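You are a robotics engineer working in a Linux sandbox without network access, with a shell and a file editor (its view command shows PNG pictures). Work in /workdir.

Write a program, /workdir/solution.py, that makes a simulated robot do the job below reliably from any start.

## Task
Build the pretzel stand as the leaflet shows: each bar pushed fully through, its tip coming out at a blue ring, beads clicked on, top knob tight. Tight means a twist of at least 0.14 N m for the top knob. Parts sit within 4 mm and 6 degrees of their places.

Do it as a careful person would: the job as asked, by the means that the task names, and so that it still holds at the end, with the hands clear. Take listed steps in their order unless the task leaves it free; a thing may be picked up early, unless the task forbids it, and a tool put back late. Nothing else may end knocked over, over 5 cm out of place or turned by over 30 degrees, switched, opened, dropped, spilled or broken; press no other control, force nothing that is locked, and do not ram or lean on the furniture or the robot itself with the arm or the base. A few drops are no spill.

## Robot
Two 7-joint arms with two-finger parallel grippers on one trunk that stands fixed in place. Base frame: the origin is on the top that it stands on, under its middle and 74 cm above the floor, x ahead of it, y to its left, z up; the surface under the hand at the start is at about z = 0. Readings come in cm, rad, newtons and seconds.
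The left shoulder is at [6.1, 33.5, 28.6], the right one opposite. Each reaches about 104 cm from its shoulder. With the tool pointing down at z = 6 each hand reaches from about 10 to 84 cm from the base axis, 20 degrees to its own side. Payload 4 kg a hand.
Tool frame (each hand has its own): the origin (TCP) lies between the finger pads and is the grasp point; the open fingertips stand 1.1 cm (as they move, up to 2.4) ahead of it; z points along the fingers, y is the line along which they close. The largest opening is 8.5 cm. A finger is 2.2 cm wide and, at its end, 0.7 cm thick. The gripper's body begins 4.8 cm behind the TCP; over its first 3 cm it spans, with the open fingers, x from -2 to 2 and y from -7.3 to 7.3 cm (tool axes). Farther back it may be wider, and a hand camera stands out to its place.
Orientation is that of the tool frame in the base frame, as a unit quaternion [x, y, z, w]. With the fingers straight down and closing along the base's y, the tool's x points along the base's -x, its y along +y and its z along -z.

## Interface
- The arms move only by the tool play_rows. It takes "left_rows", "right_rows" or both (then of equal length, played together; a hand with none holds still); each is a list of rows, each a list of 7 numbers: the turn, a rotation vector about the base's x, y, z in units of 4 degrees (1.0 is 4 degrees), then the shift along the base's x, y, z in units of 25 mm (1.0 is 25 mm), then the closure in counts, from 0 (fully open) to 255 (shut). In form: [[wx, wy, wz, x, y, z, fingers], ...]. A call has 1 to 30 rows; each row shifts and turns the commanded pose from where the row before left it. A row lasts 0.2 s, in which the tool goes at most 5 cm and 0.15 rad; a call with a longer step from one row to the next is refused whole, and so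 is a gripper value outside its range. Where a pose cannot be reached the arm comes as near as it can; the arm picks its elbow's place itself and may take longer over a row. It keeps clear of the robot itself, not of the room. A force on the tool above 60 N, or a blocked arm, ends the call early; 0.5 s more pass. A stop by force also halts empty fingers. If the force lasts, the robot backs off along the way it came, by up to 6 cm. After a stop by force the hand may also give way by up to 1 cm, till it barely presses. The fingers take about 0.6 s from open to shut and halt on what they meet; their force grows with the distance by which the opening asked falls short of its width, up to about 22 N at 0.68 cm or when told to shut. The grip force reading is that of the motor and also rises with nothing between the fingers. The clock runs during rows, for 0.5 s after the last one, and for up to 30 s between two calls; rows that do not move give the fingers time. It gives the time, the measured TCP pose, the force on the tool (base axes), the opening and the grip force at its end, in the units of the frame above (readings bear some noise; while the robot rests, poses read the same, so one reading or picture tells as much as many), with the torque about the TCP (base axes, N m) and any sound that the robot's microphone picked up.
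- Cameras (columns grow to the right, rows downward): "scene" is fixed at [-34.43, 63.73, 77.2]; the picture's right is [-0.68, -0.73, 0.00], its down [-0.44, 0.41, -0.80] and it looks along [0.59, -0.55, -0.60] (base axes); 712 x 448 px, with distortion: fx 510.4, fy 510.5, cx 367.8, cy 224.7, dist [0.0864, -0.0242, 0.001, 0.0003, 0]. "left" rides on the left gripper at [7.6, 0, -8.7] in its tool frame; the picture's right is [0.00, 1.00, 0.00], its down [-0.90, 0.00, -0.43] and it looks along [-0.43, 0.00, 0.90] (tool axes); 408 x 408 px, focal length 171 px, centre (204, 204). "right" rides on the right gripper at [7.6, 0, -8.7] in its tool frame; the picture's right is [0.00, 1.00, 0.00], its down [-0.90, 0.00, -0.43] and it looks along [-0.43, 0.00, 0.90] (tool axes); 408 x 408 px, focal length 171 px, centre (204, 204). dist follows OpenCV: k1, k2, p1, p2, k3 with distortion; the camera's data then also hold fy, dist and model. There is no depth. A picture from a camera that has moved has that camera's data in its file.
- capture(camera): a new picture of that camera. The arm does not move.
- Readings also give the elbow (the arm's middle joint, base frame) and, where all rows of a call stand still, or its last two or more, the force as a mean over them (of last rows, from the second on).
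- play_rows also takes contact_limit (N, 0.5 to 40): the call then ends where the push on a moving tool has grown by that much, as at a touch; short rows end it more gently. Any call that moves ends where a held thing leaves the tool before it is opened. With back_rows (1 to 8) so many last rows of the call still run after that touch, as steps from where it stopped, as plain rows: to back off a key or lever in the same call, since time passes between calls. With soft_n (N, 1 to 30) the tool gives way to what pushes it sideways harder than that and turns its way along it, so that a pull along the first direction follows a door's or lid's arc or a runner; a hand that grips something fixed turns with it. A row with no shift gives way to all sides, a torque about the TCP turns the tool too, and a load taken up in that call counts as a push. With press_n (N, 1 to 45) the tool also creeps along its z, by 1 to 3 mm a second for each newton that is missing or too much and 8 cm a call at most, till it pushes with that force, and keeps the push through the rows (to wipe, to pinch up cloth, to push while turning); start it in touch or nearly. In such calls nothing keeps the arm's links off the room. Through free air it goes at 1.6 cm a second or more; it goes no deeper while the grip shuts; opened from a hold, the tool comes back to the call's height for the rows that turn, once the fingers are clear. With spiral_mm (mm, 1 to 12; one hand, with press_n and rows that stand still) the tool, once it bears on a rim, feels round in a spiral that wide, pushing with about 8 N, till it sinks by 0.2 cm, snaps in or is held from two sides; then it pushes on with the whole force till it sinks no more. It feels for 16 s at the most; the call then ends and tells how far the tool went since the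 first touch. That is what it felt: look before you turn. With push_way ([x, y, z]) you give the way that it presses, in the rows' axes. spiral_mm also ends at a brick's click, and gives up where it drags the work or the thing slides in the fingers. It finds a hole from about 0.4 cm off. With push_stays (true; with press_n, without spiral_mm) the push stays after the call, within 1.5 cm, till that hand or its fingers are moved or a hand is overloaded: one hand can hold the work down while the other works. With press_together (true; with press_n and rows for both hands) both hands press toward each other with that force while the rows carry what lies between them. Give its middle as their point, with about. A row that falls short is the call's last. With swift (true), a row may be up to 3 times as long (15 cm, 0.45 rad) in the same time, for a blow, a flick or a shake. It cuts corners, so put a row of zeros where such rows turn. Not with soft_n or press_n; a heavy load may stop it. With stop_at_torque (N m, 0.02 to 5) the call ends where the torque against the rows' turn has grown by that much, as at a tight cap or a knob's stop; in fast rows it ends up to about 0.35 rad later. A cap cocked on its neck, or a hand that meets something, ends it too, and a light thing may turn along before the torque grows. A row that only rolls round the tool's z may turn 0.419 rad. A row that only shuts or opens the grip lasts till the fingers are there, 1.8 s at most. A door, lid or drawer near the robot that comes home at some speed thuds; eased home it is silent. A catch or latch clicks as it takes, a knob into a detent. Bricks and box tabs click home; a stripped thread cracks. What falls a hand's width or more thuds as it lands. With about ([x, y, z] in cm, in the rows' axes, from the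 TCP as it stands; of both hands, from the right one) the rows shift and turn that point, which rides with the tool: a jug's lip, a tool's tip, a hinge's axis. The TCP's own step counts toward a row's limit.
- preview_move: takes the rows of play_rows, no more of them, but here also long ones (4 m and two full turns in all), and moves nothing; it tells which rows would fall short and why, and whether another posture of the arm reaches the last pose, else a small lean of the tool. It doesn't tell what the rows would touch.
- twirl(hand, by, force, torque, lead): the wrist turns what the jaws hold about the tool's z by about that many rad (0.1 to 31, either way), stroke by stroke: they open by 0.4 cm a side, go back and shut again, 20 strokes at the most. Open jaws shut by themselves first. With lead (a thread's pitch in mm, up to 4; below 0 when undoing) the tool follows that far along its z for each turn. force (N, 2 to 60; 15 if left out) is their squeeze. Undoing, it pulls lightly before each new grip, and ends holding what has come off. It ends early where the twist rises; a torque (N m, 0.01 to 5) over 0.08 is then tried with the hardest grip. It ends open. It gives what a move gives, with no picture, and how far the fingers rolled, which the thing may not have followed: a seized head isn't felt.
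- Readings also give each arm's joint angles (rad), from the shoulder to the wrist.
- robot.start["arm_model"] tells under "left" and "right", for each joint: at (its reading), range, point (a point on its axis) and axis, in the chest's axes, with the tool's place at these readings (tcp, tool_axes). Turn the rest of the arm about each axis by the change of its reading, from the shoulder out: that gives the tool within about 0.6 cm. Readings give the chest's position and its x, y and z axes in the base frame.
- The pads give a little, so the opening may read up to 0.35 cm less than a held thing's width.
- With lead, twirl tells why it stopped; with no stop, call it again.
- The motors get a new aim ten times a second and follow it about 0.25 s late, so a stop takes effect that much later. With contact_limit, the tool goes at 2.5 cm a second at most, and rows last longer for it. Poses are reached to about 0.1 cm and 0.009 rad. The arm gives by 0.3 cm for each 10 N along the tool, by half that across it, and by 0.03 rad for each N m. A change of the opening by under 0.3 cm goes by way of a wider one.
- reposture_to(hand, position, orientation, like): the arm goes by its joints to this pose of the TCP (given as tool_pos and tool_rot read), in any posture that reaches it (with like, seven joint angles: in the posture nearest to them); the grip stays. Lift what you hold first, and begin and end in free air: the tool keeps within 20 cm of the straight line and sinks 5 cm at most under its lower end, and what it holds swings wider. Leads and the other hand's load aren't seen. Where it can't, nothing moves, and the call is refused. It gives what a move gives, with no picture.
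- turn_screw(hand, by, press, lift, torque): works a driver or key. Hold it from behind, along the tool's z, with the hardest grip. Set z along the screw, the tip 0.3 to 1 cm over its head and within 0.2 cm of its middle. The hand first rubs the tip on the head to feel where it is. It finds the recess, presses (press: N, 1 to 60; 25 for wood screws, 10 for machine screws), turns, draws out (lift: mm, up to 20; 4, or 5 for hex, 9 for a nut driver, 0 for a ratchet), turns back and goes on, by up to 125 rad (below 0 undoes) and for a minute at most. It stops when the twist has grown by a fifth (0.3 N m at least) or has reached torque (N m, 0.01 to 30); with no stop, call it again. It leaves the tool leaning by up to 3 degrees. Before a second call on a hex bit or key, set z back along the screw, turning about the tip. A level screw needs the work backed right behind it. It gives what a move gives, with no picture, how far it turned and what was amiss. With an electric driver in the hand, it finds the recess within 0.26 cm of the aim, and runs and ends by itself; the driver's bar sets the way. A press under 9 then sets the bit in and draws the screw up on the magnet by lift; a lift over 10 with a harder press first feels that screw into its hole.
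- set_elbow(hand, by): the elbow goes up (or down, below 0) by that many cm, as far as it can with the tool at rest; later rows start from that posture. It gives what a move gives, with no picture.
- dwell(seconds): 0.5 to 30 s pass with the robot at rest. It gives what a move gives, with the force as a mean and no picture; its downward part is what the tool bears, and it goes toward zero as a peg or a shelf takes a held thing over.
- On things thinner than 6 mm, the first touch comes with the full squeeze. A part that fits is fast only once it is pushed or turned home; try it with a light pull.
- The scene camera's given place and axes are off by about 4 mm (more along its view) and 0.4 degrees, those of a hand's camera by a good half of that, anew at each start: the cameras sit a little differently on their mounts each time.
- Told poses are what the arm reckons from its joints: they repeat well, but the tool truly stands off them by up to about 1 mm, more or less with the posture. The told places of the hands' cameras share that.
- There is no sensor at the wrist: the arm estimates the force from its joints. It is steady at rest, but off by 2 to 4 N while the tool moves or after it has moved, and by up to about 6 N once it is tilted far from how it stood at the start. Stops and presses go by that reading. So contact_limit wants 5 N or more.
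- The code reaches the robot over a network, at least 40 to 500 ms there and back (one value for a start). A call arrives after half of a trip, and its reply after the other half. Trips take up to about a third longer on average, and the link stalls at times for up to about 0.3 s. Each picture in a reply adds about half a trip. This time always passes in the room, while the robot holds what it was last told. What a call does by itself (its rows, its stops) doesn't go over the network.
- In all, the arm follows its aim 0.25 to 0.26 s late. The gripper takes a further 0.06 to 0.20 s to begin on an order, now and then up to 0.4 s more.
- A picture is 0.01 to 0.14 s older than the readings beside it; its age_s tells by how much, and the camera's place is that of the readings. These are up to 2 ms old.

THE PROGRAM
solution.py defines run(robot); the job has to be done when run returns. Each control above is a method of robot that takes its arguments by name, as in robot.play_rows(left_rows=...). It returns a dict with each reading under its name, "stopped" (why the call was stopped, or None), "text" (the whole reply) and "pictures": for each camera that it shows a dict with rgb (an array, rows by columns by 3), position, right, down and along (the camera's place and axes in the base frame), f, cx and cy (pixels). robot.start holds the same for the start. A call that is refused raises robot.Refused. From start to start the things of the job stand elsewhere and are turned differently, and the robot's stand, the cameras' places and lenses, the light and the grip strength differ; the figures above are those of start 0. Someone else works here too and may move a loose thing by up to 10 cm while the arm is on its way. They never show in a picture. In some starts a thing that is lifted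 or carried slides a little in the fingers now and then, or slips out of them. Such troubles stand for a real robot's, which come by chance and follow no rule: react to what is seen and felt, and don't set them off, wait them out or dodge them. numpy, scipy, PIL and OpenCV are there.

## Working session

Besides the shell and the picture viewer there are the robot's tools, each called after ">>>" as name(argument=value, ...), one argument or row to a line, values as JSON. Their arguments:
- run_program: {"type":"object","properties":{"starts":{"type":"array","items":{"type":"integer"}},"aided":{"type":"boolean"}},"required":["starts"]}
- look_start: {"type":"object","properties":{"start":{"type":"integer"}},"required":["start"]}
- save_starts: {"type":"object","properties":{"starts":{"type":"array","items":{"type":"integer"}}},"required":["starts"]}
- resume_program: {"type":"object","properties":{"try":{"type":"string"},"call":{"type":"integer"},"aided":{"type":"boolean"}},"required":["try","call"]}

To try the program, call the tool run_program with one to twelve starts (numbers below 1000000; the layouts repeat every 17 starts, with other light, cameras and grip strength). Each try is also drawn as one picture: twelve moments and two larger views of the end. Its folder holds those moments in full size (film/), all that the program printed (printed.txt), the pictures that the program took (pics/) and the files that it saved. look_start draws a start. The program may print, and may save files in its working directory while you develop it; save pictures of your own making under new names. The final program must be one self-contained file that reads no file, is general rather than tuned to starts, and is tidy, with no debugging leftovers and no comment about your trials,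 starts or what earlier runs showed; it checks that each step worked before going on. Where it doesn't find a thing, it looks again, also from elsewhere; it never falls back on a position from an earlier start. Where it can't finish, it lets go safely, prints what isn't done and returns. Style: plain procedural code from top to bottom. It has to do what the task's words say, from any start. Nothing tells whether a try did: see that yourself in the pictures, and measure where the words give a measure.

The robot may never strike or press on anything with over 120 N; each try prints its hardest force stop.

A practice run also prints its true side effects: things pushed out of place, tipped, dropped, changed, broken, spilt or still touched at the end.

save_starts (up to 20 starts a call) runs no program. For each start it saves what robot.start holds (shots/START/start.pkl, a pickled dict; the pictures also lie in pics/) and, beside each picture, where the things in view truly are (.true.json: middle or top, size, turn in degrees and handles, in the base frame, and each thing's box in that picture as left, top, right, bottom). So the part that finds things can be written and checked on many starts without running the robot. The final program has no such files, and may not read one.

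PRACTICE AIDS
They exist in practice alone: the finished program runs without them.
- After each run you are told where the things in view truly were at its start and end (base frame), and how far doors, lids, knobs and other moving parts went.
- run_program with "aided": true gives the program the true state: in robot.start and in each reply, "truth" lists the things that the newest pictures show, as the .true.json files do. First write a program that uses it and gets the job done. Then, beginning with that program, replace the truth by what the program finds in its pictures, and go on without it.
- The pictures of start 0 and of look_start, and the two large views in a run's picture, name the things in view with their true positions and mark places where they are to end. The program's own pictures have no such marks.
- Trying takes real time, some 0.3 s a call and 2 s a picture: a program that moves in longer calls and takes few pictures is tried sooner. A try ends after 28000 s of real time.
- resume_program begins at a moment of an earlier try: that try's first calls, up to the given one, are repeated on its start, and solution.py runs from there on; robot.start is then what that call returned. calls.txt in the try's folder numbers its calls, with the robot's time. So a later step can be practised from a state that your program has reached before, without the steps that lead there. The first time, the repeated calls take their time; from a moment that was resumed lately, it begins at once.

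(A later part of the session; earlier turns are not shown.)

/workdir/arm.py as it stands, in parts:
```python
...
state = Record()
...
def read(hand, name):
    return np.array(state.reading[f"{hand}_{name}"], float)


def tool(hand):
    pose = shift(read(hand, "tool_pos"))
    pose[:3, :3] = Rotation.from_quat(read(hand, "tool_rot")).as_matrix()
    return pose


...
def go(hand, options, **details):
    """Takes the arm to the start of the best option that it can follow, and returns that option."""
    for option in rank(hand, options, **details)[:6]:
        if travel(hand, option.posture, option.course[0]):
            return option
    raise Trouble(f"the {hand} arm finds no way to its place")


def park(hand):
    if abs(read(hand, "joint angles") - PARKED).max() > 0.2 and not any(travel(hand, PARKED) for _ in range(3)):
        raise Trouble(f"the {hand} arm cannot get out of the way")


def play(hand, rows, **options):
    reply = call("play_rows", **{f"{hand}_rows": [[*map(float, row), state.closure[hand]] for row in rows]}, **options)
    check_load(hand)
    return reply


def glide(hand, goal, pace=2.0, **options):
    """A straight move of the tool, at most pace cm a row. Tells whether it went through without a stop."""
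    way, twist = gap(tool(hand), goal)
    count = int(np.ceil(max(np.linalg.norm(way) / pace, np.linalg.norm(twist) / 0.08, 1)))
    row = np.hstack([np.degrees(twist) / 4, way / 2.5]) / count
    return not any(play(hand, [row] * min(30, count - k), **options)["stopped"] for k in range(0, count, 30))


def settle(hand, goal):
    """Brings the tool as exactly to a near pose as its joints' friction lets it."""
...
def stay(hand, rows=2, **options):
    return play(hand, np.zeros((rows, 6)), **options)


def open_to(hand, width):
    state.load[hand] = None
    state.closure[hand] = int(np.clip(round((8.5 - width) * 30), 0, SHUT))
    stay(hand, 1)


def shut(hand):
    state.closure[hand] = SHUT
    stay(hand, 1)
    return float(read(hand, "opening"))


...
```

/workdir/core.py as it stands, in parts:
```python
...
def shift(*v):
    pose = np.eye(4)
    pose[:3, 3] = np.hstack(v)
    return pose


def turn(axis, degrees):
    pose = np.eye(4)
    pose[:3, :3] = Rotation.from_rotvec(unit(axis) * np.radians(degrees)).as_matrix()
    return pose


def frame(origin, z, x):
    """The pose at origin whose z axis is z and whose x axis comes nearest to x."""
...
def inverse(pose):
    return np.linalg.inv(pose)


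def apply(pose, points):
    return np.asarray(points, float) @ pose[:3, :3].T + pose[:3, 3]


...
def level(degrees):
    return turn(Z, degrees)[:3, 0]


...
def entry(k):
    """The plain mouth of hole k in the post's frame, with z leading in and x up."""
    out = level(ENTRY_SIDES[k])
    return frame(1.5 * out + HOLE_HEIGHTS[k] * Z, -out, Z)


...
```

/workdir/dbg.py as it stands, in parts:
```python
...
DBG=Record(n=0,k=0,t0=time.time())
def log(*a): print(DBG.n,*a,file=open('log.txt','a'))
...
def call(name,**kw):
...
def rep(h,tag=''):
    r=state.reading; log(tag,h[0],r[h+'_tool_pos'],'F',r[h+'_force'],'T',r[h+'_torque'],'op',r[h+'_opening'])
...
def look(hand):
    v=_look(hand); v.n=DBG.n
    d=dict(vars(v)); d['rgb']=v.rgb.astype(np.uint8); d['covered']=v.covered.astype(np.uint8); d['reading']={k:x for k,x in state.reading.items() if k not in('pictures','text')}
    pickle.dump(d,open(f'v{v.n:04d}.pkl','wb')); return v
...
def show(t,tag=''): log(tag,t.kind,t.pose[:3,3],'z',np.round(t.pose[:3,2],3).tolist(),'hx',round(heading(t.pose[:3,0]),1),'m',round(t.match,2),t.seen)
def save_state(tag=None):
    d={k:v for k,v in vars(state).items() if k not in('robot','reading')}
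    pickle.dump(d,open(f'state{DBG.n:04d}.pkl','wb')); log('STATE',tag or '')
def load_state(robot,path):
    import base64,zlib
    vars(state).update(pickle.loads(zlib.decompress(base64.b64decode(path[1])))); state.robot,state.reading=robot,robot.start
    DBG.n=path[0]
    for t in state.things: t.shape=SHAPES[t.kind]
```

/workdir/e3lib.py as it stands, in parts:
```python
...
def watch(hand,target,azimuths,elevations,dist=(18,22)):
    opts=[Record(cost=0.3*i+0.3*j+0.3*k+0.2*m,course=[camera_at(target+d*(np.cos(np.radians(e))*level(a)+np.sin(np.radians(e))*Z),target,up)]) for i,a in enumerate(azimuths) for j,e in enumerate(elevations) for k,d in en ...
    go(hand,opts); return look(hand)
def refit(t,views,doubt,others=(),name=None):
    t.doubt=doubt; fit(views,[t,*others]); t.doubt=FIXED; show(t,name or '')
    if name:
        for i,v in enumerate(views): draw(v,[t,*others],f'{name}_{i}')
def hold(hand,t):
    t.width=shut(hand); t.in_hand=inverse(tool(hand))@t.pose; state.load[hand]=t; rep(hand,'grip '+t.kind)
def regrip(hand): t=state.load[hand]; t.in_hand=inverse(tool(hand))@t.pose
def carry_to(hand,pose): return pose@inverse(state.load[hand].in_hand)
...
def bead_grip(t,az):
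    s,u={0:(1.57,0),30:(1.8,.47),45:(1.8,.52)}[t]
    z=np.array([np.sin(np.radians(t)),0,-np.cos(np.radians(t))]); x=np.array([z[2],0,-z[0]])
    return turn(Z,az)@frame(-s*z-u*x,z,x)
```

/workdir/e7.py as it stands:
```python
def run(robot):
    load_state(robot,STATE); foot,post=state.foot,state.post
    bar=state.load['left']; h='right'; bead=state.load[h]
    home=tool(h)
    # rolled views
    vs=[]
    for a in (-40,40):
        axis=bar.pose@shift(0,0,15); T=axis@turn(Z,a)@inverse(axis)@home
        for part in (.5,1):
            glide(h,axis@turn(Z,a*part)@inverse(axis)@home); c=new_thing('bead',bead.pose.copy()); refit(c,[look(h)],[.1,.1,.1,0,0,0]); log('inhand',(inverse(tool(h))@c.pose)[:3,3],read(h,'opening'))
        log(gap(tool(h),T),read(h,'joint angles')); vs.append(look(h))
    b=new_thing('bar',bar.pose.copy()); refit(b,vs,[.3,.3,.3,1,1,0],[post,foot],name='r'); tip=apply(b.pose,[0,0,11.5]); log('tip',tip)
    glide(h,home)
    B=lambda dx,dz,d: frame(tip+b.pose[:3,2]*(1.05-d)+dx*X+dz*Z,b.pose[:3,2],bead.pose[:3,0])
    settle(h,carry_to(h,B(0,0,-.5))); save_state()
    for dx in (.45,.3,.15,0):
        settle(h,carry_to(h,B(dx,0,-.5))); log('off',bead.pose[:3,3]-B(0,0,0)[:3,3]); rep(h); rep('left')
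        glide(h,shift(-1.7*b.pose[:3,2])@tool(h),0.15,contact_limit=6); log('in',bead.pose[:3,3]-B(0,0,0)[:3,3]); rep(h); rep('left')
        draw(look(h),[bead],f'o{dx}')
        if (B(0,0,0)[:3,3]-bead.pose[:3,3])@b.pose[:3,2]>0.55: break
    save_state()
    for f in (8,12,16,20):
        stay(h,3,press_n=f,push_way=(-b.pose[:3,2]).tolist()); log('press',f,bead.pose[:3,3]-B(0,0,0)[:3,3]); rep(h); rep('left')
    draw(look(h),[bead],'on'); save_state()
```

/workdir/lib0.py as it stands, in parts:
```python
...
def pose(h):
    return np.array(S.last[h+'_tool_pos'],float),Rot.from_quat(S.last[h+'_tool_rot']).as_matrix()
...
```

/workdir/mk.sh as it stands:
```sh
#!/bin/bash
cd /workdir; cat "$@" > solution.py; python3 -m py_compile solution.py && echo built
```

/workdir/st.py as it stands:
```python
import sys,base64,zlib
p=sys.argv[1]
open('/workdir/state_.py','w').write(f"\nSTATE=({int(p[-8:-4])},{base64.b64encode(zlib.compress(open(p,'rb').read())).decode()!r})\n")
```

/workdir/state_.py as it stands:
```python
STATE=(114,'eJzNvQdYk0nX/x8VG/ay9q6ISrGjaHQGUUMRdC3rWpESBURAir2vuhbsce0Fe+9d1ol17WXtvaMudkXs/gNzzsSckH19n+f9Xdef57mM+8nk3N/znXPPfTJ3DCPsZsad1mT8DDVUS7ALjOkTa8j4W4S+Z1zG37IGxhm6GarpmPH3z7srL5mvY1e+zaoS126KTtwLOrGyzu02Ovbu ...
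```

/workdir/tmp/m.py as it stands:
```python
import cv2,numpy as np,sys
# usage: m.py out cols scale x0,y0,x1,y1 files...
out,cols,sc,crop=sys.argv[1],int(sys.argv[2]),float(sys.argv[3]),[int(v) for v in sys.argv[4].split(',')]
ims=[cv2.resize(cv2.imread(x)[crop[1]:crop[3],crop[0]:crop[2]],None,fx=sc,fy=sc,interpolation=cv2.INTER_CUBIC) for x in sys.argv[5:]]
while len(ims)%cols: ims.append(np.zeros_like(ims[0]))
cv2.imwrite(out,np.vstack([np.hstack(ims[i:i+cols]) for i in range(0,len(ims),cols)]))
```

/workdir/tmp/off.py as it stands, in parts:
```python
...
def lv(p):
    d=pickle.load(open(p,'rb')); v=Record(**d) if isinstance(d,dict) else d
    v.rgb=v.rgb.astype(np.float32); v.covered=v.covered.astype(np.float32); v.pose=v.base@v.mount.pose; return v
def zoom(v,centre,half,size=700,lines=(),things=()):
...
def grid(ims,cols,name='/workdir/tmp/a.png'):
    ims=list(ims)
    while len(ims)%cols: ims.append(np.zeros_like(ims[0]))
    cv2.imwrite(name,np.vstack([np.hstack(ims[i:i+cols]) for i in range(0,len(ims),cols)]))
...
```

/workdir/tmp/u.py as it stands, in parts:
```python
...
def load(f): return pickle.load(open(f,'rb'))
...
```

View /workdir/runs/019_start0/film.png

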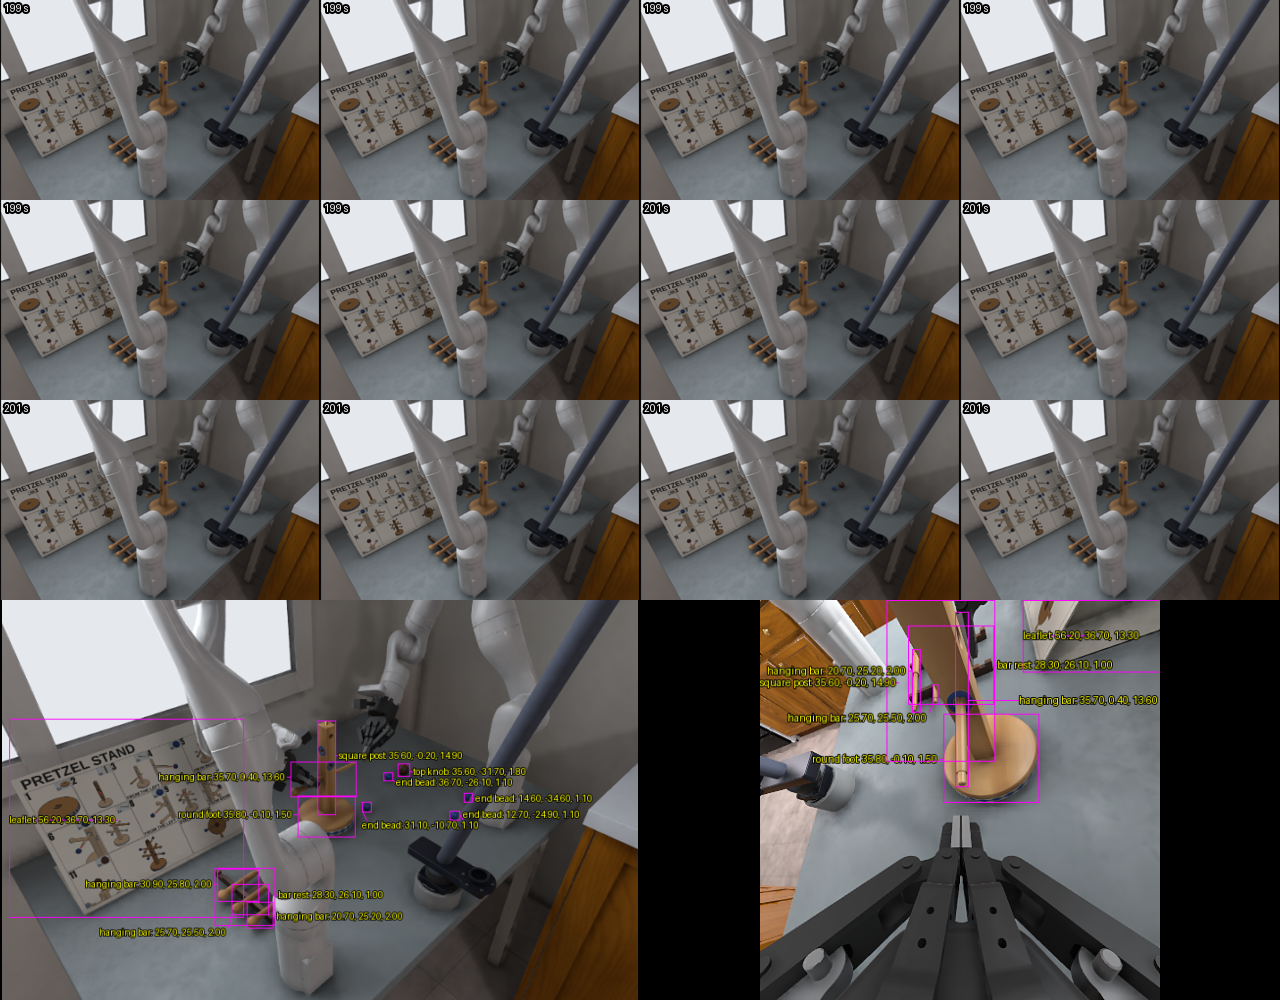

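```bash
cd /workdir && cat >> e3lib.py <<'E'
def truths(r,name): return [t for t in (r.get('truth') or []) if name in t['name']] if not isinstance(r.get('truth'),dict) else [t for t in r['truth']['things'] if name in t['name']]
def fetch_bead(bead,t=45,h='right'):
    o=go(h,[Record(cost=0,G=bead_grip(t,a),course=[bead.pose@bead_grip(t,a)@shift(0,0,-6),bead.pose@bead_grip(t,a)]) for a in range(0,360,30)],ignore=[bead],opening=4)
    open_to(h,4); refit(bead,[look(h)],[.5,.5,0,0,0,0])
    glide(h,bead.pose@o.G@shift(0,0,-1.5)); settle(h,bead.pose@o.G); hold(h,bead)
    glide(h,shift(0,0,6)@tool(h)); refit(bead,[look(h)],[.1,.1,.1,0,0,0]); regrip(h); log(bead.in_hand[:3,3])
E
python3 - <<'E'
s=open('e7.py').read()
s=s.replace("    home=tool(h)\n","""    state.load[h]=None; bead.pose=shift(36.7,-26.1,1.1); open_to(h,4)
    for az,el in ((0,85),(-30,40),(180,50),(-100,40)):
        try: v=watch(h,bead.pose[:3,3],[az,az+20,az-20],[el],(17,20))
        except Trouble as e: log(e)
    log(truths(call('capture',camera=h),'bead'))
    bead=state.beads[2]; fetch_bead(bead)
    o=go(h,[Record(cost=-3*((bar.pose@turn(Z,a)@inverse(bead.in_hand))[2,0]),a=a,course=[carry_to(h,bar.pose@turn(Z,a)@shift(0,0,d)) for d in (15,11.5)]) for a in range(0,360,30)],ignore=[bar])
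    home=tool(h)
""")
s=s.replace("for part in (.5,1)","for part in (1,)")
open('e7.py','w').write(s)
E
./mk.sh core.py arm.py dbg.py e3lib.py state_.py e7.py
```

```text
built
```

>>> resume_program(
  try="runs/017_start0",
  call=114,
  aided=true,
)

```text
start 0: the program ran to its end; ended at 290 s after 59 calls; force stops 0; side effects: ps bead3 is still touched; ps bar4 is still touched; picture: runs/020_start0/film.png
truly, at the start (base frame, cm): round foot middle [17.7, -1.7, 1.5], turned -162.0 degrees; square post middle [47.1, -15.6, 1.5], turned -71.0 degrees; hanging bar middle [20.7, 25.3, 2.0], turned -177.0 degrees; hanging bar middle [25.7, 25.5, 2.0], turned 3.0 degrees; hanging bar middle [30.9, 25.8, 2.0], turned 3.0 degrees; hanging bar middle [36.1, 26.0, 2.0], turned 3.0 degrees; end bead middle [31.1, -10.7, 1.1], turned 108.0 degrees; end bead middle [20.5, -30.7, 1.1], turned 48.0 degrees; end bead middle [12.7, -24.9, 1.1], turned 81.0 degrees; end bead middle [14.6, -34.6, 1.1], turned -177.0 degrees; top knob middle [35.6, -31.7, 1.8], turned -75.0 degrees; leaflet middle [56.2, 36.7, 13.3], turned -91.0 degrees; bar rest middle [28.4, 26.1, 1.0], turned -87.0 degrees
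truly, at the end (base frame, cm): round foot middle [35.8, 0.1, 1.5], turned -91.0 degrees; square post middle [35.8, 0.2, 14.9], turned -91.0 degrees; hanging bar middle [20.7, 25.2, 2.0], turned -177.0 degrees; hanging bar middle [25.7, 25.5, 2.0], turned 3.0 degrees; hanging bar middle [30.9, 25.8, 2.0], turned 3.0 degrees; hanging bar middle [35.8, 1.0, 13.5], turned 11.0 degrees; end bead middle [31.1, -10.7, 1.1], turned 108.0 degrees; end bead middle [36.7, -26.1, 1.1], turned -79.0 degrees; end bead middle [35.7, -9.6, 13.2], turned 179.0 degrees; end bead middle [14.6, -34.6, 1.1], turned -177.0 degrees; top knob middle [35.6, -31.7, 1.8], turned -75.0 degrees; bar rest middle [28.3, 26.1, 1.0], turned -87.0 degrees; leaflet middle [56.2, 36.7, 13.3], turned -91.0 degrees
```

```bash
cd /workdir && cat runs/020_start0/log.txt;  python3 tmp/m.py tmp/a.png 4 1.3 260,220,556,560 runs/020_start0/{r_*,o0*,on}.png; cat > tmp/t.py <<'E'
exec(open('/workdir/tmp/off.py').read())
vs=[lv(f) for f in sorted(glob.glob('runs/020_start0/v*.pkl'))[:4]]
grid([zoom(v,np.array([36.7,-26.1,1.1]),2,380) for v in vs],4,'tmp/b.png')
for v in vs: print(v.pose[:3,3]-[36.7,-26.1,1.1])
a,b=cv2.imread('tmp/a.png'),cv2.imread('tmp/b.png'); cv2.imwrite('tmp/a.png',np.vstack([a[:,:1520],b]))
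E
python3 tmp/t.py
```

```text
126 the right arm finds no way to its place
129 [{'name': 'end bead', 'centre': [31.1, -10.7, 1.1], 'size': [2.3, 2.3, 2.1], 'yaw': 108.0, 'tilt': 0, 'foot_top_z': [0.0, 2.1]}, {'name': 'end bead', 'centre': [36.7, -26.1, 1.1], 'size': [2.3, 2.3, 2.1], 'yaw': -79.0, 'tilt': 99, 'foot_top_z': [-0.6, 2.9]}, {'name': 'end bead', 'centre': [12.7, -24.9, 1.1], 'size': [2.3, 2.3, 2.1], 'yaw': 81.0, 'tilt': 0, 'foot_top_z': [0.0, 2.1]}, {'name': 'end bead', 'centre': [14.6, -34.6, 1.1], 'size': [2.3, 2.3, 2.1], 'yaw': -177.0, 'tilt': 0, 'foot_top_z': [0.0, 2.1]}]
134  bead [ 12.78 -24.89   1.05] z [0.0, 0.0, 1.0] hx -0.0 m 1.0 47
140 grip bead r [13.54, -25.42, 2.74] F [-0.2, 0.1, 3.8] T [-0.34, -0.44, 0.14] op 2.24
142  bead [ 12.77 -24.93   7.06] z [-0.0, 0.0, 1.0] hx -0.0 m 0.8 45
142 [ 0.53 -0.02  1.83]
147  bead [ 35.44 -13.4   13.57] z [-0.015, -1.0, 0.005] hx 0.8 m 0.64 44
147 inhand [ 0.58 -0.02  1.86] 2.24
147 (array([-0.04, -0.  ,  0.02]), array([-0.  ,  0.01, -0.01])) [-0.05  0.76  0.07  1.9  -0.79  1.35  1.91]
150  bead [ 35.61 -13.4   13.49] z [-0.017, -1.0, 0.001] hx 179.0 m 0.68 44
150 inhand [ 0.6  -0.01  1.87] 2.24
150 (array([-0.48,  0.03, -0.09]), array([-0.01, -0.39, -0.  ])) [-1.02  1.15 -1.49  2.53 -1.37 -0.39  3.05]
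151 r bar [35.5   1.53 13.37] z [-0.006, -1.0, -0.011] hx -96.7 m 1.0 85
151 tip [35.43 -9.97 13.24]
156 STATE 
160 off [ 0.5  -0.53 -0.03]
160  r [35.93, -13.23, 14.09] F [-1.5, -0.7, 1.5] T [-0.18, -0.42, 0.03] op 2.24
160  l [35.73, 5.07, 14.92] F [0.1, 0.9, -2.1] T [-0.17, -0.12, 0.25] op 1.48
161   ! play_rows right {'stopped': "stopped in row 10 (right hand): the force on the tool changed by as much as was asked; the commanded pose now lies on the row's line, as far along as the tool got", 'stopped in row 10 (right hand)': "the force on the tool changed by as much as was asked; the commanded pose now lies on the row's line, as far along as the tool got"}
161 in [ 0.52  0.32 -0.01]
161  r [35.93, -12.38, 14.12] F [-0.1, -0.1, 2.9] T [-0.38, -0.4, 0.12] op 2.21
161  l [35.79, 5.36, 14.89] F [-1.8, 0.5, -1.2] T [-0.22, -0.38, 0.37] op 1.48
166 off [ 0.26 -0.45 -0.04]
166  r [35.69, -13.15, 14.09] F [-1.6, 0.3, 1.0] T [-0.22, -0.51, 0.0] op 2.21
166  l [35.8, 5.37, 14.89] F [-1.9, 0.2, -1.4] T [-0.14, -0.39, 0.46] op 1.48
167 in [0.25 1.16 0.06]
167  r [35.67, -11.54, 14.19] F [-3.2, -3.0, 3.8] T [-0.42, -0.66, -0.12] op 2.21
167  l [35.82, 5.41, 14.89] F [-0.1, 1.4, -0.9] T [-0.16, -0.35, 0.4] op 1.48
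168 STATE 
169 press 8 [0.28 1.32 0.04]
169  r [35.7, -11.38, 14.17] F [-2.3, -5.2, 2.8] T [-0.26, -0.62, -0.05] op 2.21
169  l [35.83, 5.46, 14.9] F [-0.4, 3.0, -0.8] T [-0.33, -0.37, 0.36] op 1.48
170 press 12 [0.35 1.53 0.01]
170  r [35.76, -11.16, 14.15] F [-2.0, -8.9, 2.8] T [-0.32, -0.55, 0.03] op 2.21
170  l [35.82, 5.59, 14.9] F [-1.2, 4.6, 0.0] T [-0.11, -0.35, 0.44] op 1.48
171   ! play_rows right {'heard': 'snap'}
171 press 16 [0.34 1.98 0.02]
171  r [35.75, -10.71, 14.16] F [-3.3, -11.5, 3.6] T [-0.11, -0.65, -0.06] op 2.21
171  l [35.85, 5.67, 14.93] F [-1.4, 5.9, 1.7] T [0.21, -0.26, 0.57] op 1.48
172 press 20 [ 0.34  2.67 -0.03]
172  r [35.75, -10.02, 14.11] F [-2.4, -10.7, 2.8] T [-0.44, -0.5, -0.07] op 2.21
172  l [35.86, 5.7, 14.92] F [-1.8, 7.3, 0.8] T [-0.02, -0.26, 0.58] op 1.48
173 STATE 
[ 1.62 -0.01 16.54]
[11.08 -6.3  10.92]
[ -2.18 -12.49  10.88]
[-9.84 -6.95  6.67]
```

View /workdir/tmp/a.png

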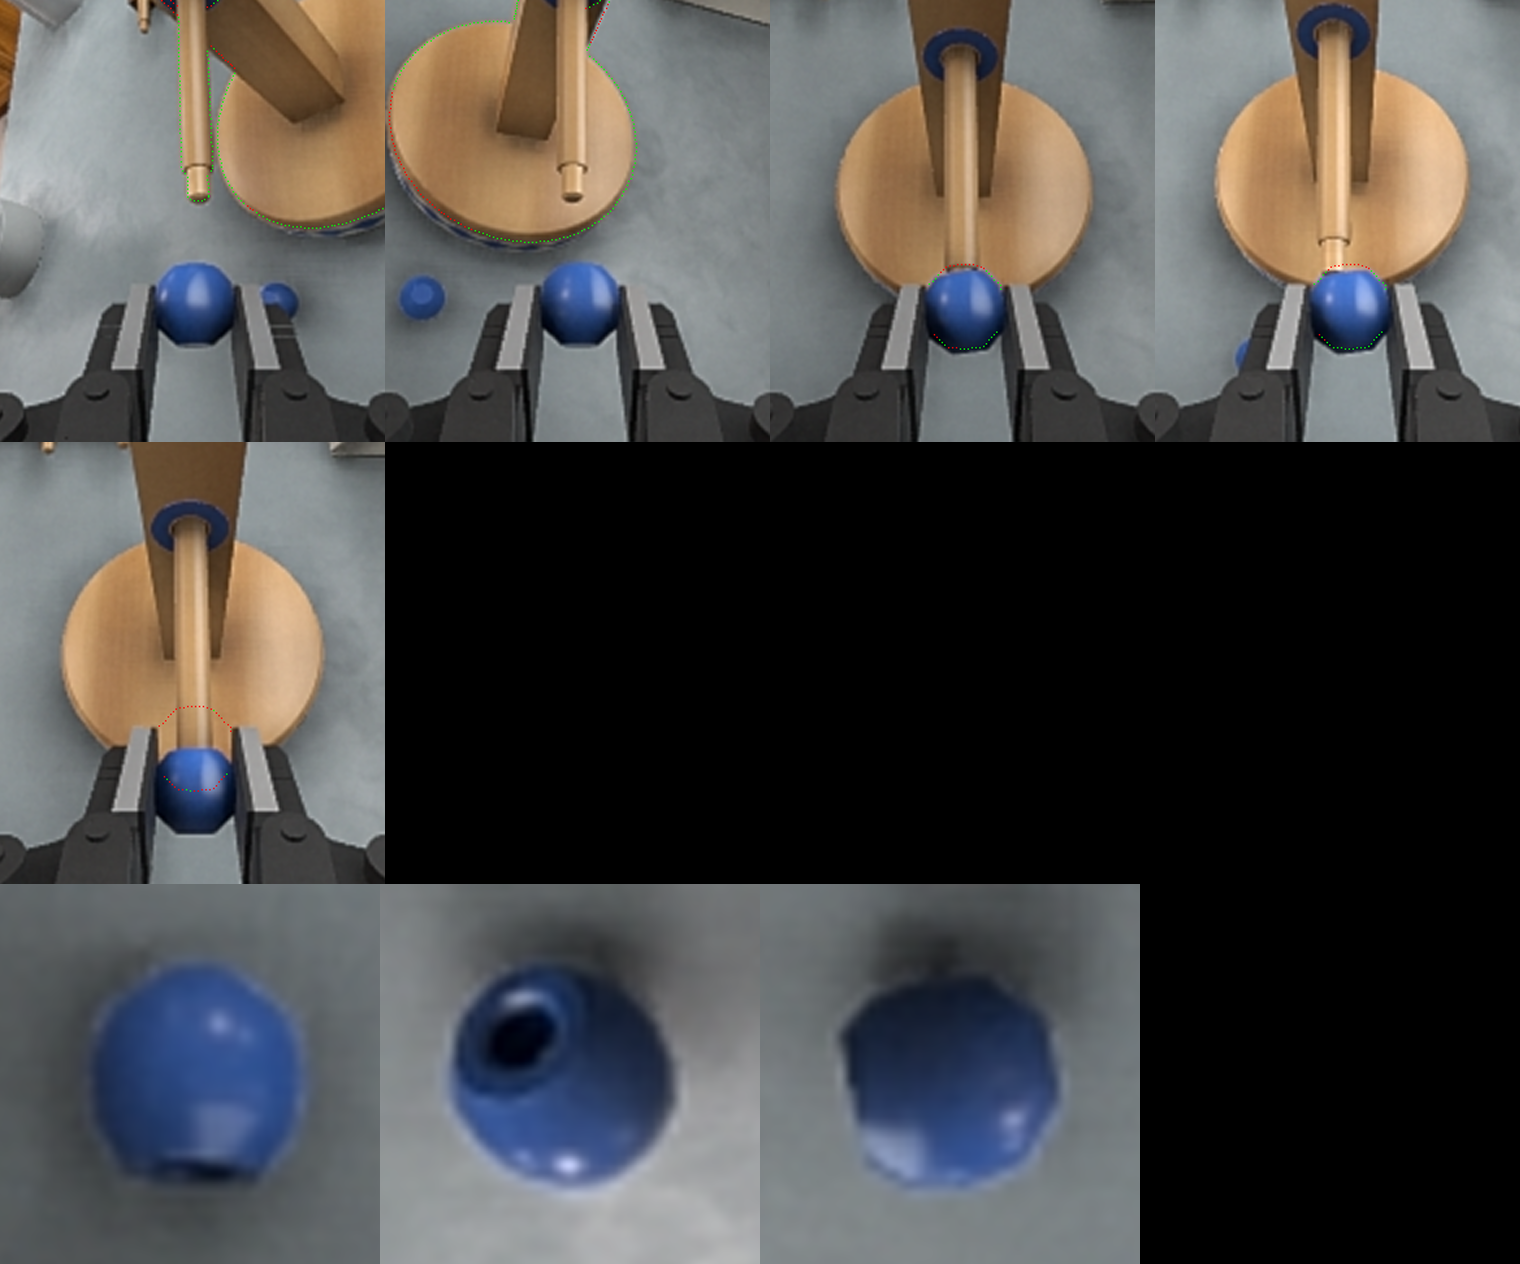

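```bash
cd /workdir && cat > e8.py <<'E'
def run(robot):
    load_state(robot,STATE); foot,post,knob=state.foot,state.post,state.knob
    bar=state.load['left']; h='right'; bead=state.load[h]
    play(h,[[0,0,0,0,-.5/2.5,0]]); rep(h); open_to(h,4); glide(h,tool(h)@shift(0,0,-6))
    bead.pose=bar.pose@shift(0,0,11.55)
    open_to('left',3.5); glide('left',tool('left')@shift(0,0,-7))
    vs=[watch(h,apply(bar.pose,[0,0,3]),[-20,-40],[45,30],(22,26)),look('left')]
    refit(post,vs,[.4,.4,0,.3,.3,2],[foot,bar,bead]); foot.pose=frame(post.pose[:3,3],Z,post.pose[:3,0])
    bar.pose=post.pose@entry(0); bead.pose=bar.pose@shift(0,0,11.55)
    refit(bar,vs,[.05,.05,.4,1,1,0],[post,foot,bead]); refit(bead,vs,[.3,.3,.3,0,0,0],[post,foot,bar],name='s'); log('seat',(inverse(post.pose@entry(0))@bar.pose)[:3,3],(inverse(bar.pose)@bead.pose)[:3,3])
    park('left')
    state.things.remove(state.beads[1])
    G=lambda a:frame([0,0,1.9],-Z,level(a))
    o=go(h,[Record(cost=0,G=G(a),course=[knob.pose@G(a)@shift(0,0,-6),knob.pose@G(a)]) for a in range(0,360,30)],ignore=[knob],opening=5)
    open_to(h,5); refit(knob,[look(h)],[.5,.5,0,0,0,0],name='k0')
    glide(h,knob.pose@o.G@shift(0,0,-1.5)); settle(h,knob.pose@o.G); hold(h,knob)
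    glide(h,shift(0,0,8)@tool(h))
    top=post.pose@shift(0,0,25+1.8)
    o=go(h,[Record(cost=0,a=a,course=[carry_to(h,top@turn(Z,a)@shift(0,0,d)) for d in (5,0)]) for a in range(0,360,30)],ignore=[post])
    save_state()
    vs=[look(h),watch('left',top[:3,3],[120,140,90],[10,-10,25],(19,22))]
    refit(post,vs,[.3,.3,0,.3,.3,2],[foot,bar,bead,knob]); refit(knob,vs,[.2,.2,.2,0,0,0],[post,foot,bar,bead],name='k1'); log(knob.in_hand[:3,3]); regrip(h); log(knob.in_hand[:3,3])
    save_state()
E
python3 st.py runs/020_start0/state0173.pkl; ./mk.sh core.py arm.py dbg.py e3lib.py state_.py e8.py
```

```text
built
```

>>> resume_program(
  try="runs/020_start0",
  call=173,
  aided=true,
)

```text
start 0: the program crashed; ended at 336 s after 24 calls; force stops 0; side effects: none; picture: runs/021_start0/film.png
truly, at the start (base frame, cm): round foot middle [17.7, -1.7, 1.5], turned -162.0 degrees; square post middle [47.1, -15.6, 1.5], turned -71.0 degrees; hanging bar middle [20.7, 25.3, 2.0], turned -177.0 degrees; hanging bar middle [25.7, 25.5, 2.0], turned 3.0 degrees; hanging bar middle [30.9, 25.8, 2.0], turned 3.0 degrees; hanging bar middle [36.1, 26.0, 2.0], turned 3.0 degrees; end bead middle [31.1, -10.7, 1.1], turned 108.0 degrees; end bead middle [20.5, -30.7, 1.1], turned 48.0 degrees; end bead middle [12.7, -24.9, 1.1], turned 81.0 degrees; end bead middle [14.6, -34.6, 1.1], turned -177.0 degrees; top knob middle [35.6, -31.7, 1.8], turned -75.0 degrees; leaflet middle [56.2, 36.7, 13.3], turned -91.0 degrees; bar rest middle [28.4, 26.1, 1.0], turned -87.0 degrees
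truly, at the end (base frame, cm): round foot middle [35.8, 0.1, 1.5], turned -91.0 degrees; square post middle [35.8, 0.1, 14.9], turned -91.0 degrees; hanging bar middle [20.7, 25.2, 2.0], turned -177.0 degrees; hanging bar middle [25.7, 25.5, 2.0], turned 3.0 degrees; hanging bar middle [30.9, 25.8, 2.0], turned 3.0 degrees; hanging bar middle [35.8, 0.7, 13.5], turned -1.0 degrees; end bead middle [31.1, -10.7, 1.1], turned 108.0 degrees; end bead middle [36.7, -26.1, 1.1], turned -79.0 degrees; end bead middle [35.7, -9.9, 13.5], turned 179.0 degrees; end bead middle [14.6, -34.6, 1.1], turned -177.0 degrees; top knob middle [44.0, -18.0, 1.8], turned -50.0 degrees
Traceback (most recent call last):
  File "solution.py", line 700, in run
    o=go(h,[Record(cost=0,a=a,course=[carry_to(h,top@turn(Z,a)@shift(0,0,d)) for d in (5,0)]) for a in range(0,360,30)],ignore=[post])
  File "solution.py", line 489, in go
    if travel(hand, option.posture, option.course[0]):
       ~~~~~~^^^^^^^^^^^^^^^^^^^^^^^^^^^^^^^^^^^^^^^^
  File "solution.py", line 480, in travel
    check_load(hand)
    ~~~~~~~~~~^^^^^^
  File "solution.py", line 542, in check_load
    raise Trouble(f"the {load.kind} slipped out of the {hand} hand")
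<run_path>.Trouble: the knob slipped out of the right hand
```

```bash
cd /workdir && cat runs/021_start0/log.txt;  python3 tmp/m.py tmp/a.png 3 0.9 130,60,686,600 runs/021_start0/{s_*,k0*,k1*}.png
```

```text
174  r [35.71, -10.28, 14.1] F [-0.8, -3.3, 2.3] T [-0.47, -0.35, -0.02] op 2.21
185  post [35.8   0.24  3.  ] z [-0.003, -0.008, 1.0] hx 88.5 m 0.95 322
185  bar [35.8   1.63 13.49] z [-0.014, -1.0, -0.01] hx -107.4 m 0.98 190
185 s bead [35.58 -9.86 13.31] z [-0.027, -1.0, -0.008] hx -112.2 m 0.95 38
185 seat [-0.02  0.    0.03] [-0.06  0.07 11.49]
191 k0 knob [ 35.82 -31.67   1.8 ] z [-0.0, -0.0, 1.0] hx -0.0 m 0.97 66
194 grip knob r [35.82, -31.68, 3.72] F [-0.1, -0.1, 1.9] T [0.05, -0.02, 0.1] op 3.33
197   ! reposture_to right {'stopped': 'stopped (right hand): the held thing left the tool; the commanded pose is now the measured one', 'heard': 'thud', 'stopped (right hand)': 'the held thing left the tool; the commanded pose is now the measured one'}[ WARN:0@0.059] global loadsave.cpp:275 findDecoder imread_('runs/021_start0/k1*.png'): can't open/read file: check file path/integrity
Traceback (most recent call last):
  File "/workdir/tmp/m.py", line 4, in <module>
    ims=[cv2.resize(cv2.imread(x)[crop[1]:crop[3],crop[0]:crop[2]],None,fx=sc,fy=sc,interpolation=cv2.INTER_CUBIC) for x in sys.argv[5:]]
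                    ~~~~~~~~~~~~~^^^^^^^^^^^^^^^^^^^^^^^^^^^^^^^^^
TypeError: 'NoneType' object is not subscriptable
```

```bash
cd /workdir && python3 - <<'E'
s=open('e8.py').read()
a=s.index("    play(h,[[0,0,0,0,-.5"); b=s.index("    G=lambda a:")
s=s[:a]+"""    state.load={'left':None,'right':None}; state.closure={'left':150,'right':255}; state.things.remove(state.beads[1]); DBG.n=197
    post.pose=frame([35.8,.15,3],Z,level(88.7)); foot.pose=post.pose.copy(); bar.pose=post.pose@entry(0); bead.pose=bar.pose@shift(0,0,11.5)
    open_to(h,5); t=truths(call('capture',camera='scene'),'knob')+truths(call('capture',camera=h),'knob'); log(t)
    knob.pose=shift(*t[0]['centre'])
    for az,el in ((0,85),(-30,30),(180,45),(-100,30)):
        try: v=watch(h,knob.pose[:3,3],[az,az+20,az-20],[el],(17,20))
        except Trouble as e: log(e)
    save_state()
    if t[0]['tilt']>5: return
"""+s[b:]
open('e8.py','w').write(s)
E
./mk.sh core.py arm.py dbg.py e3lib.py state_.py e8.py; tail -1 runs/021_start0/calls.txt
```

```text
built
197 335.6 s reposture_to
```

>>> resume_program(
  try="runs/021_start0",
  call=197,
  aided=true,
)

```text
start 0: the program ran to its end; ended at 371 s after 17 calls; force stops 0; side effects: none; picture: runs/022_start0/film.png
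truly, at the start (base frame, cm): round foot middle [17.7, -1.7, 1.5], turned -162.0 degrees; square post middle [47.1, -15.6, 1.5], turned -71.0 degrees; hanging bar middle [20.7, 25.3, 2.0], turned -177.0 degrees; hanging bar middle [25.7, 25.5, 2.0], turned 3.0 degrees; hanging bar middle [30.9, 25.8, 2.0], turned 3.0 degrees; hanging bar middle [36.1, 26.0, 2.0], turned 3.0 degrees; end bead middle [31.1, -10.7, 1.1], turned 108.0 degrees; end bead middle [20.5, -30.7, 1.1], turned 48.0 degrees; end bead middle [12.7, -24.9, 1.1], turned 81.0 degrees; end bead middle [14.6, -34.6, 1.1], turned -177.0 degrees; top knob middle [35.6, -31.7, 1.8], turned -75.0 degrees; leaflet middle [56.2, 36.7, 13.3], turned -91.0 degrees; bar rest middle [28.4, 26.1, 1.0], turned -87.0 degrees
truly, at the end (base frame, cm): round foot middle [35.8, 0.1, 1.5], turned -91.0 degrees; square post middle [35.8, 0.1, 14.9], turned -91.0 degrees; hanging bar middle [20.7, 25.2, 2.0], turned -177.0 degrees; hanging bar middle [25.7, 25.5, 2.0], turned 3.0 degrees; hanging bar middle [30.9, 25.8, 2.0], turned 3.0 degrees; hanging bar middle [35.8, 0.7, 13.5], turned -2.0 degrees; end bead middle [31.1, -10.7, 1.1], turned 108.0 degrees; end bead middle [36.7, -26.1, 1.1], turned -79.0 degrees; end bead middle [14.6, -34.6, 1.1], turned -177.0 degrees; top knob middle [43.9, 17.6, 1.8], turned -17.0 degrees; bar rest middle [28.3, 26.1, 1.0], turned -87.0 degrees; leaflet middle [56.2, 36.7, 13.3], turned -91.0 degrees
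```

```bash
cd /workdir && cat runs/022_start0/log.txt; ls runs/022_start0/*.pkl
```

```text
198   ! play_rows right {'heard': 'thud, thud'}
200 [{'name': 'top knob', 'centre': [44.3, 17.9, 2.5], 'size': [3.5, 3.5, 3.6], 'yaw': -13.0, 'tilt': 8, 'foot_top_z': [0.5, 4.6]}, {'name': 'top knob', 'centre': [43.9, 17.6, 1.8], 'size': [3.5, 3.5, 3.6], 'yaw': -17.0, 'tilt': 0, 'foot_top_z': [0.0, 3.6]}]
203 the right arm finds no way to its place
214 STATE 
runs/022_start0/state0214.pkl
runs/022_start0/v0203.pkl
runs/022_start0/v0209.pkl
runs/022_start0/v0214.pkl
```

```bash
cd /workdir && cat > e8.py <<'E'
def run(robot):
    load_state(robot,STATE); foot,post,knob=state.foot,state.post,state.knob
    bar=state.load['left']; h='right'; bead=state.load[h]
    play(h,[[0,0,0,0,-.5/2.5,0]]); rep(h); open_to(h,4); glide(h,tool(h)@shift(0,0,-6))
    open_to('left',3.5); glide('left',tool('left')@shift(0,0,-7))
    post.pose=frame([35.8,.15,3],Z,level(88.7)); foot.pose=post.pose.copy(); bar.pose=post.pose@entry(0); bead.pose=bar.pose@shift(0,0,11.5)
    park('left')
    G=lambda a:frame([0,0,1.9],-Z,level(a))
    o=go(h,[Record(cost=0,G=G(a),course=[knob.pose@G(a)@shift(0,0,-6),knob.pose@G(a)]) for a in range(0,360,30)],ignore=[knob],opening=5)
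    open_to(h,5); refit(knob,[look(h)],[.5,.5,0,0,0,0],name='k0')
    glide(h,knob.pose@o.G@shift(0,0,-1.5)); settle(h,knob.pose@o.G); hold(h,knob)
    glide(h,shift(0,0,8)@tool(h))
    top=post.pose@shift(0,0,25+1.8)
    o=go(h,[Record(cost=0,a=a,course=[carry_to(h,top@turn(Z,a)@shift(0,0,d)) for d in (4,0)]) for a in range(0,360,30)],ignore=[post])
    vs=[look(h),watch('left',top[:3,3],[120,140,90],[-10,10,25],(19,22))]
    refit(post,vs,[.3,.3,0,.3,.3,2],[foot,bar,bead,knob]); refit(knob,vs,[.2,.2,.2,0,0,0],[post,foot,bar,bead],name='k1'); log(knob.in_hand[:3,3]); regrip(h); log(knob.in_hand[:3,3])
    top=frame(apply(post.pose,[0,0,26.8]),Z,knob.pose[:3,0])
    settle(h,carry_to(h,top@shift(0,0,1.2))); look('left')
    # pin
    Pn=lambda a,t,s:foot.pose@turn(Z,a)@frame([5.2,0,0],[-np.sin(np.radians(t)),0,-np.cos(np.radians(t))],s*X)@shift(0,0,-2.4)
    p=go('left',[Record(cost=0,P=Pn(a,t,s),course=[shift(0,0,z)@Pn(a,t,s) for z in (4,1)]) for a in (45,-45) for t in (45,60) for s in (1,-1)],ignore=[foot],opening=0)
    shut('left'); glide('left',shift(0,0,1.2)@p.P); rep('left'); stay('left',3,press_n=25,push_way=[0,0,-1],push_stays=True); rep('left')
    rep(h); glide(h,carry_to(h,top),0.15,contact_limit=5); rep(h); show(knob)
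    save_state()
    state.load[h]=None
    for k in range(4):
        r=call('twirl',hand=h,by=12,force=20,torque=0.25,lead=1.0); rep(h); log(r['text'][:400]); log(truths(call('capture',camera='scene'),'knob'))
        if r['stopped']: break
    save_state()
E
./mk.sh core.py arm.py dbg.py e3lib.py state_.py e8.py
```

```text
built
```

>>> resume_program(
  try="runs/020_start0",
  call=173,
  aided=true,
)

```text
start 0: the program crashed; ended at 335 s after 27 calls; force stops 0; side effects: ps knob is still touched; picture: runs/023_start0/film.png
truly, at the start (base frame, cm): round foot middle [17.7, -1.7, 1.5], turned -162.0 degrees; square post middle [47.1, -15.6, 1.5], turned -71.0 degrees; hanging bar middle [20.7, 25.3, 2.0], turned -177.0 degrees; hanging bar middle [25.7, 25.5, 2.0], turned 3.0 degrees; hanging bar middle [30.9, 25.8, 2.0], turned 3.0 degrees; hanging bar middle [36.1, 26.0, 2.0], turned 3.0 degrees; end bead middle [31.1, -10.7, 1.1], turned 108.0 degrees; end bead middle [20.5, -30.7, 1.1], turned 48.0 degrees; end bead middle [12.7, -24.9, 1.1], turned 81.0 degrees; end bead middle [14.6, -34.6, 1.1], turned -177.0 degrees; top knob middle [35.6, -31.7, 1.8], turned -75.0 degrees; leaflet middle [56.2, 36.7, 13.3], turned -91.0 degrees; bar rest middle [28.4, 26.1, 1.0], turned -87.0 degrees
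truly, at the end (base frame, cm): round foot middle [35.8, 0.1, 1.5], turned -91.0 degrees; square post middle [35.8, 0.1, 14.9], turned -91.0 degrees; hanging bar middle [20.7, 25.2, 2.0], turned -177.0 degrees; hanging bar middle [25.7, 25.5, 2.0], turned 3.0 degrees; hanging bar middle [30.9, 25.8, 2.0], turned 3.0 degrees; hanging bar middle [35.8, 0.7, 13.5], turned -1.0 degrees; end bead middle [31.1, -10.7, 1.1], turned 108.0 degrees; end bead middle [36.7, -26.1, 1.1], turned -79.0 degrees; end bead middle [35.7, -9.9, 13.5], turned 179.0 degrees; end bead middle [14.6, -34.6, 1.1], turned -177.0 degrees; top knob middle [36.0, -0.1, 31.0], turned -46.0 degrees; bar rest middle [28.3, 26.1, 1.0], turned -87.0 degrees
Traceback (most recent call last):
  File "solution.py", line 702, in run
    p=go('left',[Record(cost=0,P=Pn(a,t,s),course=[shift(0,0,z)@Pn(a,t,s) for z in (4,1)]) for a in (45,-45) for t in (45,60) for s in (1,-1)],ignore=[foot],opening=0)
  File "solution.py", line 491, in go
    raise Trouble(f"the {hand} arm finds no way to its place")
<run_path>.Trouble: the left arm finds no way to its place
```

```bash
cd /workdir && cut -c1-600 runs/023_start0/log.txt;  python3 tmp/m.py tmp/a.png 3 0.9 130,60,686,600 runs/023_start0/{k0*,k1*}.png
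```

```text
174  r [35.72, -10.28, 14.09] F [-0.8, -3.3, 2.3] T [-0.47, -0.35, -0.02] op 2.21
184 k0 knob [ 35.59 -31.49   1.8 ] z [0.0, -0.0, 1.0] hx -0.0 m 1.0 66
190 grip knob r [35.54, -31.49, 3.7] F [-2.0, 1.3, 3.3] T [-0.18, -0.31, 0.06] op 3.33
198  post [35.86  0.17  3.  ] z [-0.003, -0.001, 1.0] hx 89.0 m 0.95 325
198 k1 knob [35.72  0.22 33.81] z [-0.001, 0.001, 1.0] hx 28.9 m 0.36 106
198 [-0.03  0.05  1.9 ]
198 [0.06 0.05 1.88]
```

```bash
cd /workdir && cat > tmp/t.py <<'E'
exec(open('/workdir/tmp/off.py').read())
ims=[zoom(lv(f'runs/022_start0/v{n:04d}.pkl'),np.array([43.9,17.6,1.8]),3,380) for n in (203,209,214)]
ims.append(zoom(lv('runs/023_start0/v0184.pkl'),np.array([35.6,-31.5,1.8]),3,380))
fs=sorted(glob.glob('runs/023_start0/v*.pkl'));print(fs)
for f in fs[1:]: ims.append(zoom(lv(f),np.array([35.8,.2,31]),7,380))
ims.append(cv2.resize(cv2.imread('runs/023_start0/k1_1.png'),(380,380)))
grid(ims,4)
E
python3 tmp/t.py; cut -c1-150 runs/023_start0/calls.log | tail -3
```

```text
['runs/023_start0/v0184.pkl', 'runs/023_start0/v0195.pkl', 'runs/023_start0/v0198.pkl', 'runs/023_start0/v0200.pkl']
196 travel reposture_to l 328.9 [42.84, 17.07, 40.6] F [-0.1, 0.3, -0.1] T [0.01, 0.14, 0.21] op 3.47 q [0.14, -0.32, -0.01, 2.16, -0.65, 0.56, -0.72]
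197 travel reposture_to l 332.0 [32.21, 6.41, 34.25] F [-1.1, 1.6, 0.9] T [0.02, 0.09, 0.34] op 3.47 q [0.28, -0.3, -0.03, 2.43, -1.28, 0.61, -1.45]  
199 play play_rows r 334.1 [35.77, 0.07, 32.85] F [0.3, -0.2, 2.4] T [0.13, 0.14, 0.06] op 3.33 q [0.84, 0.33, 0.0, 1.39, -0.0, 1.43, 1.76]  
```

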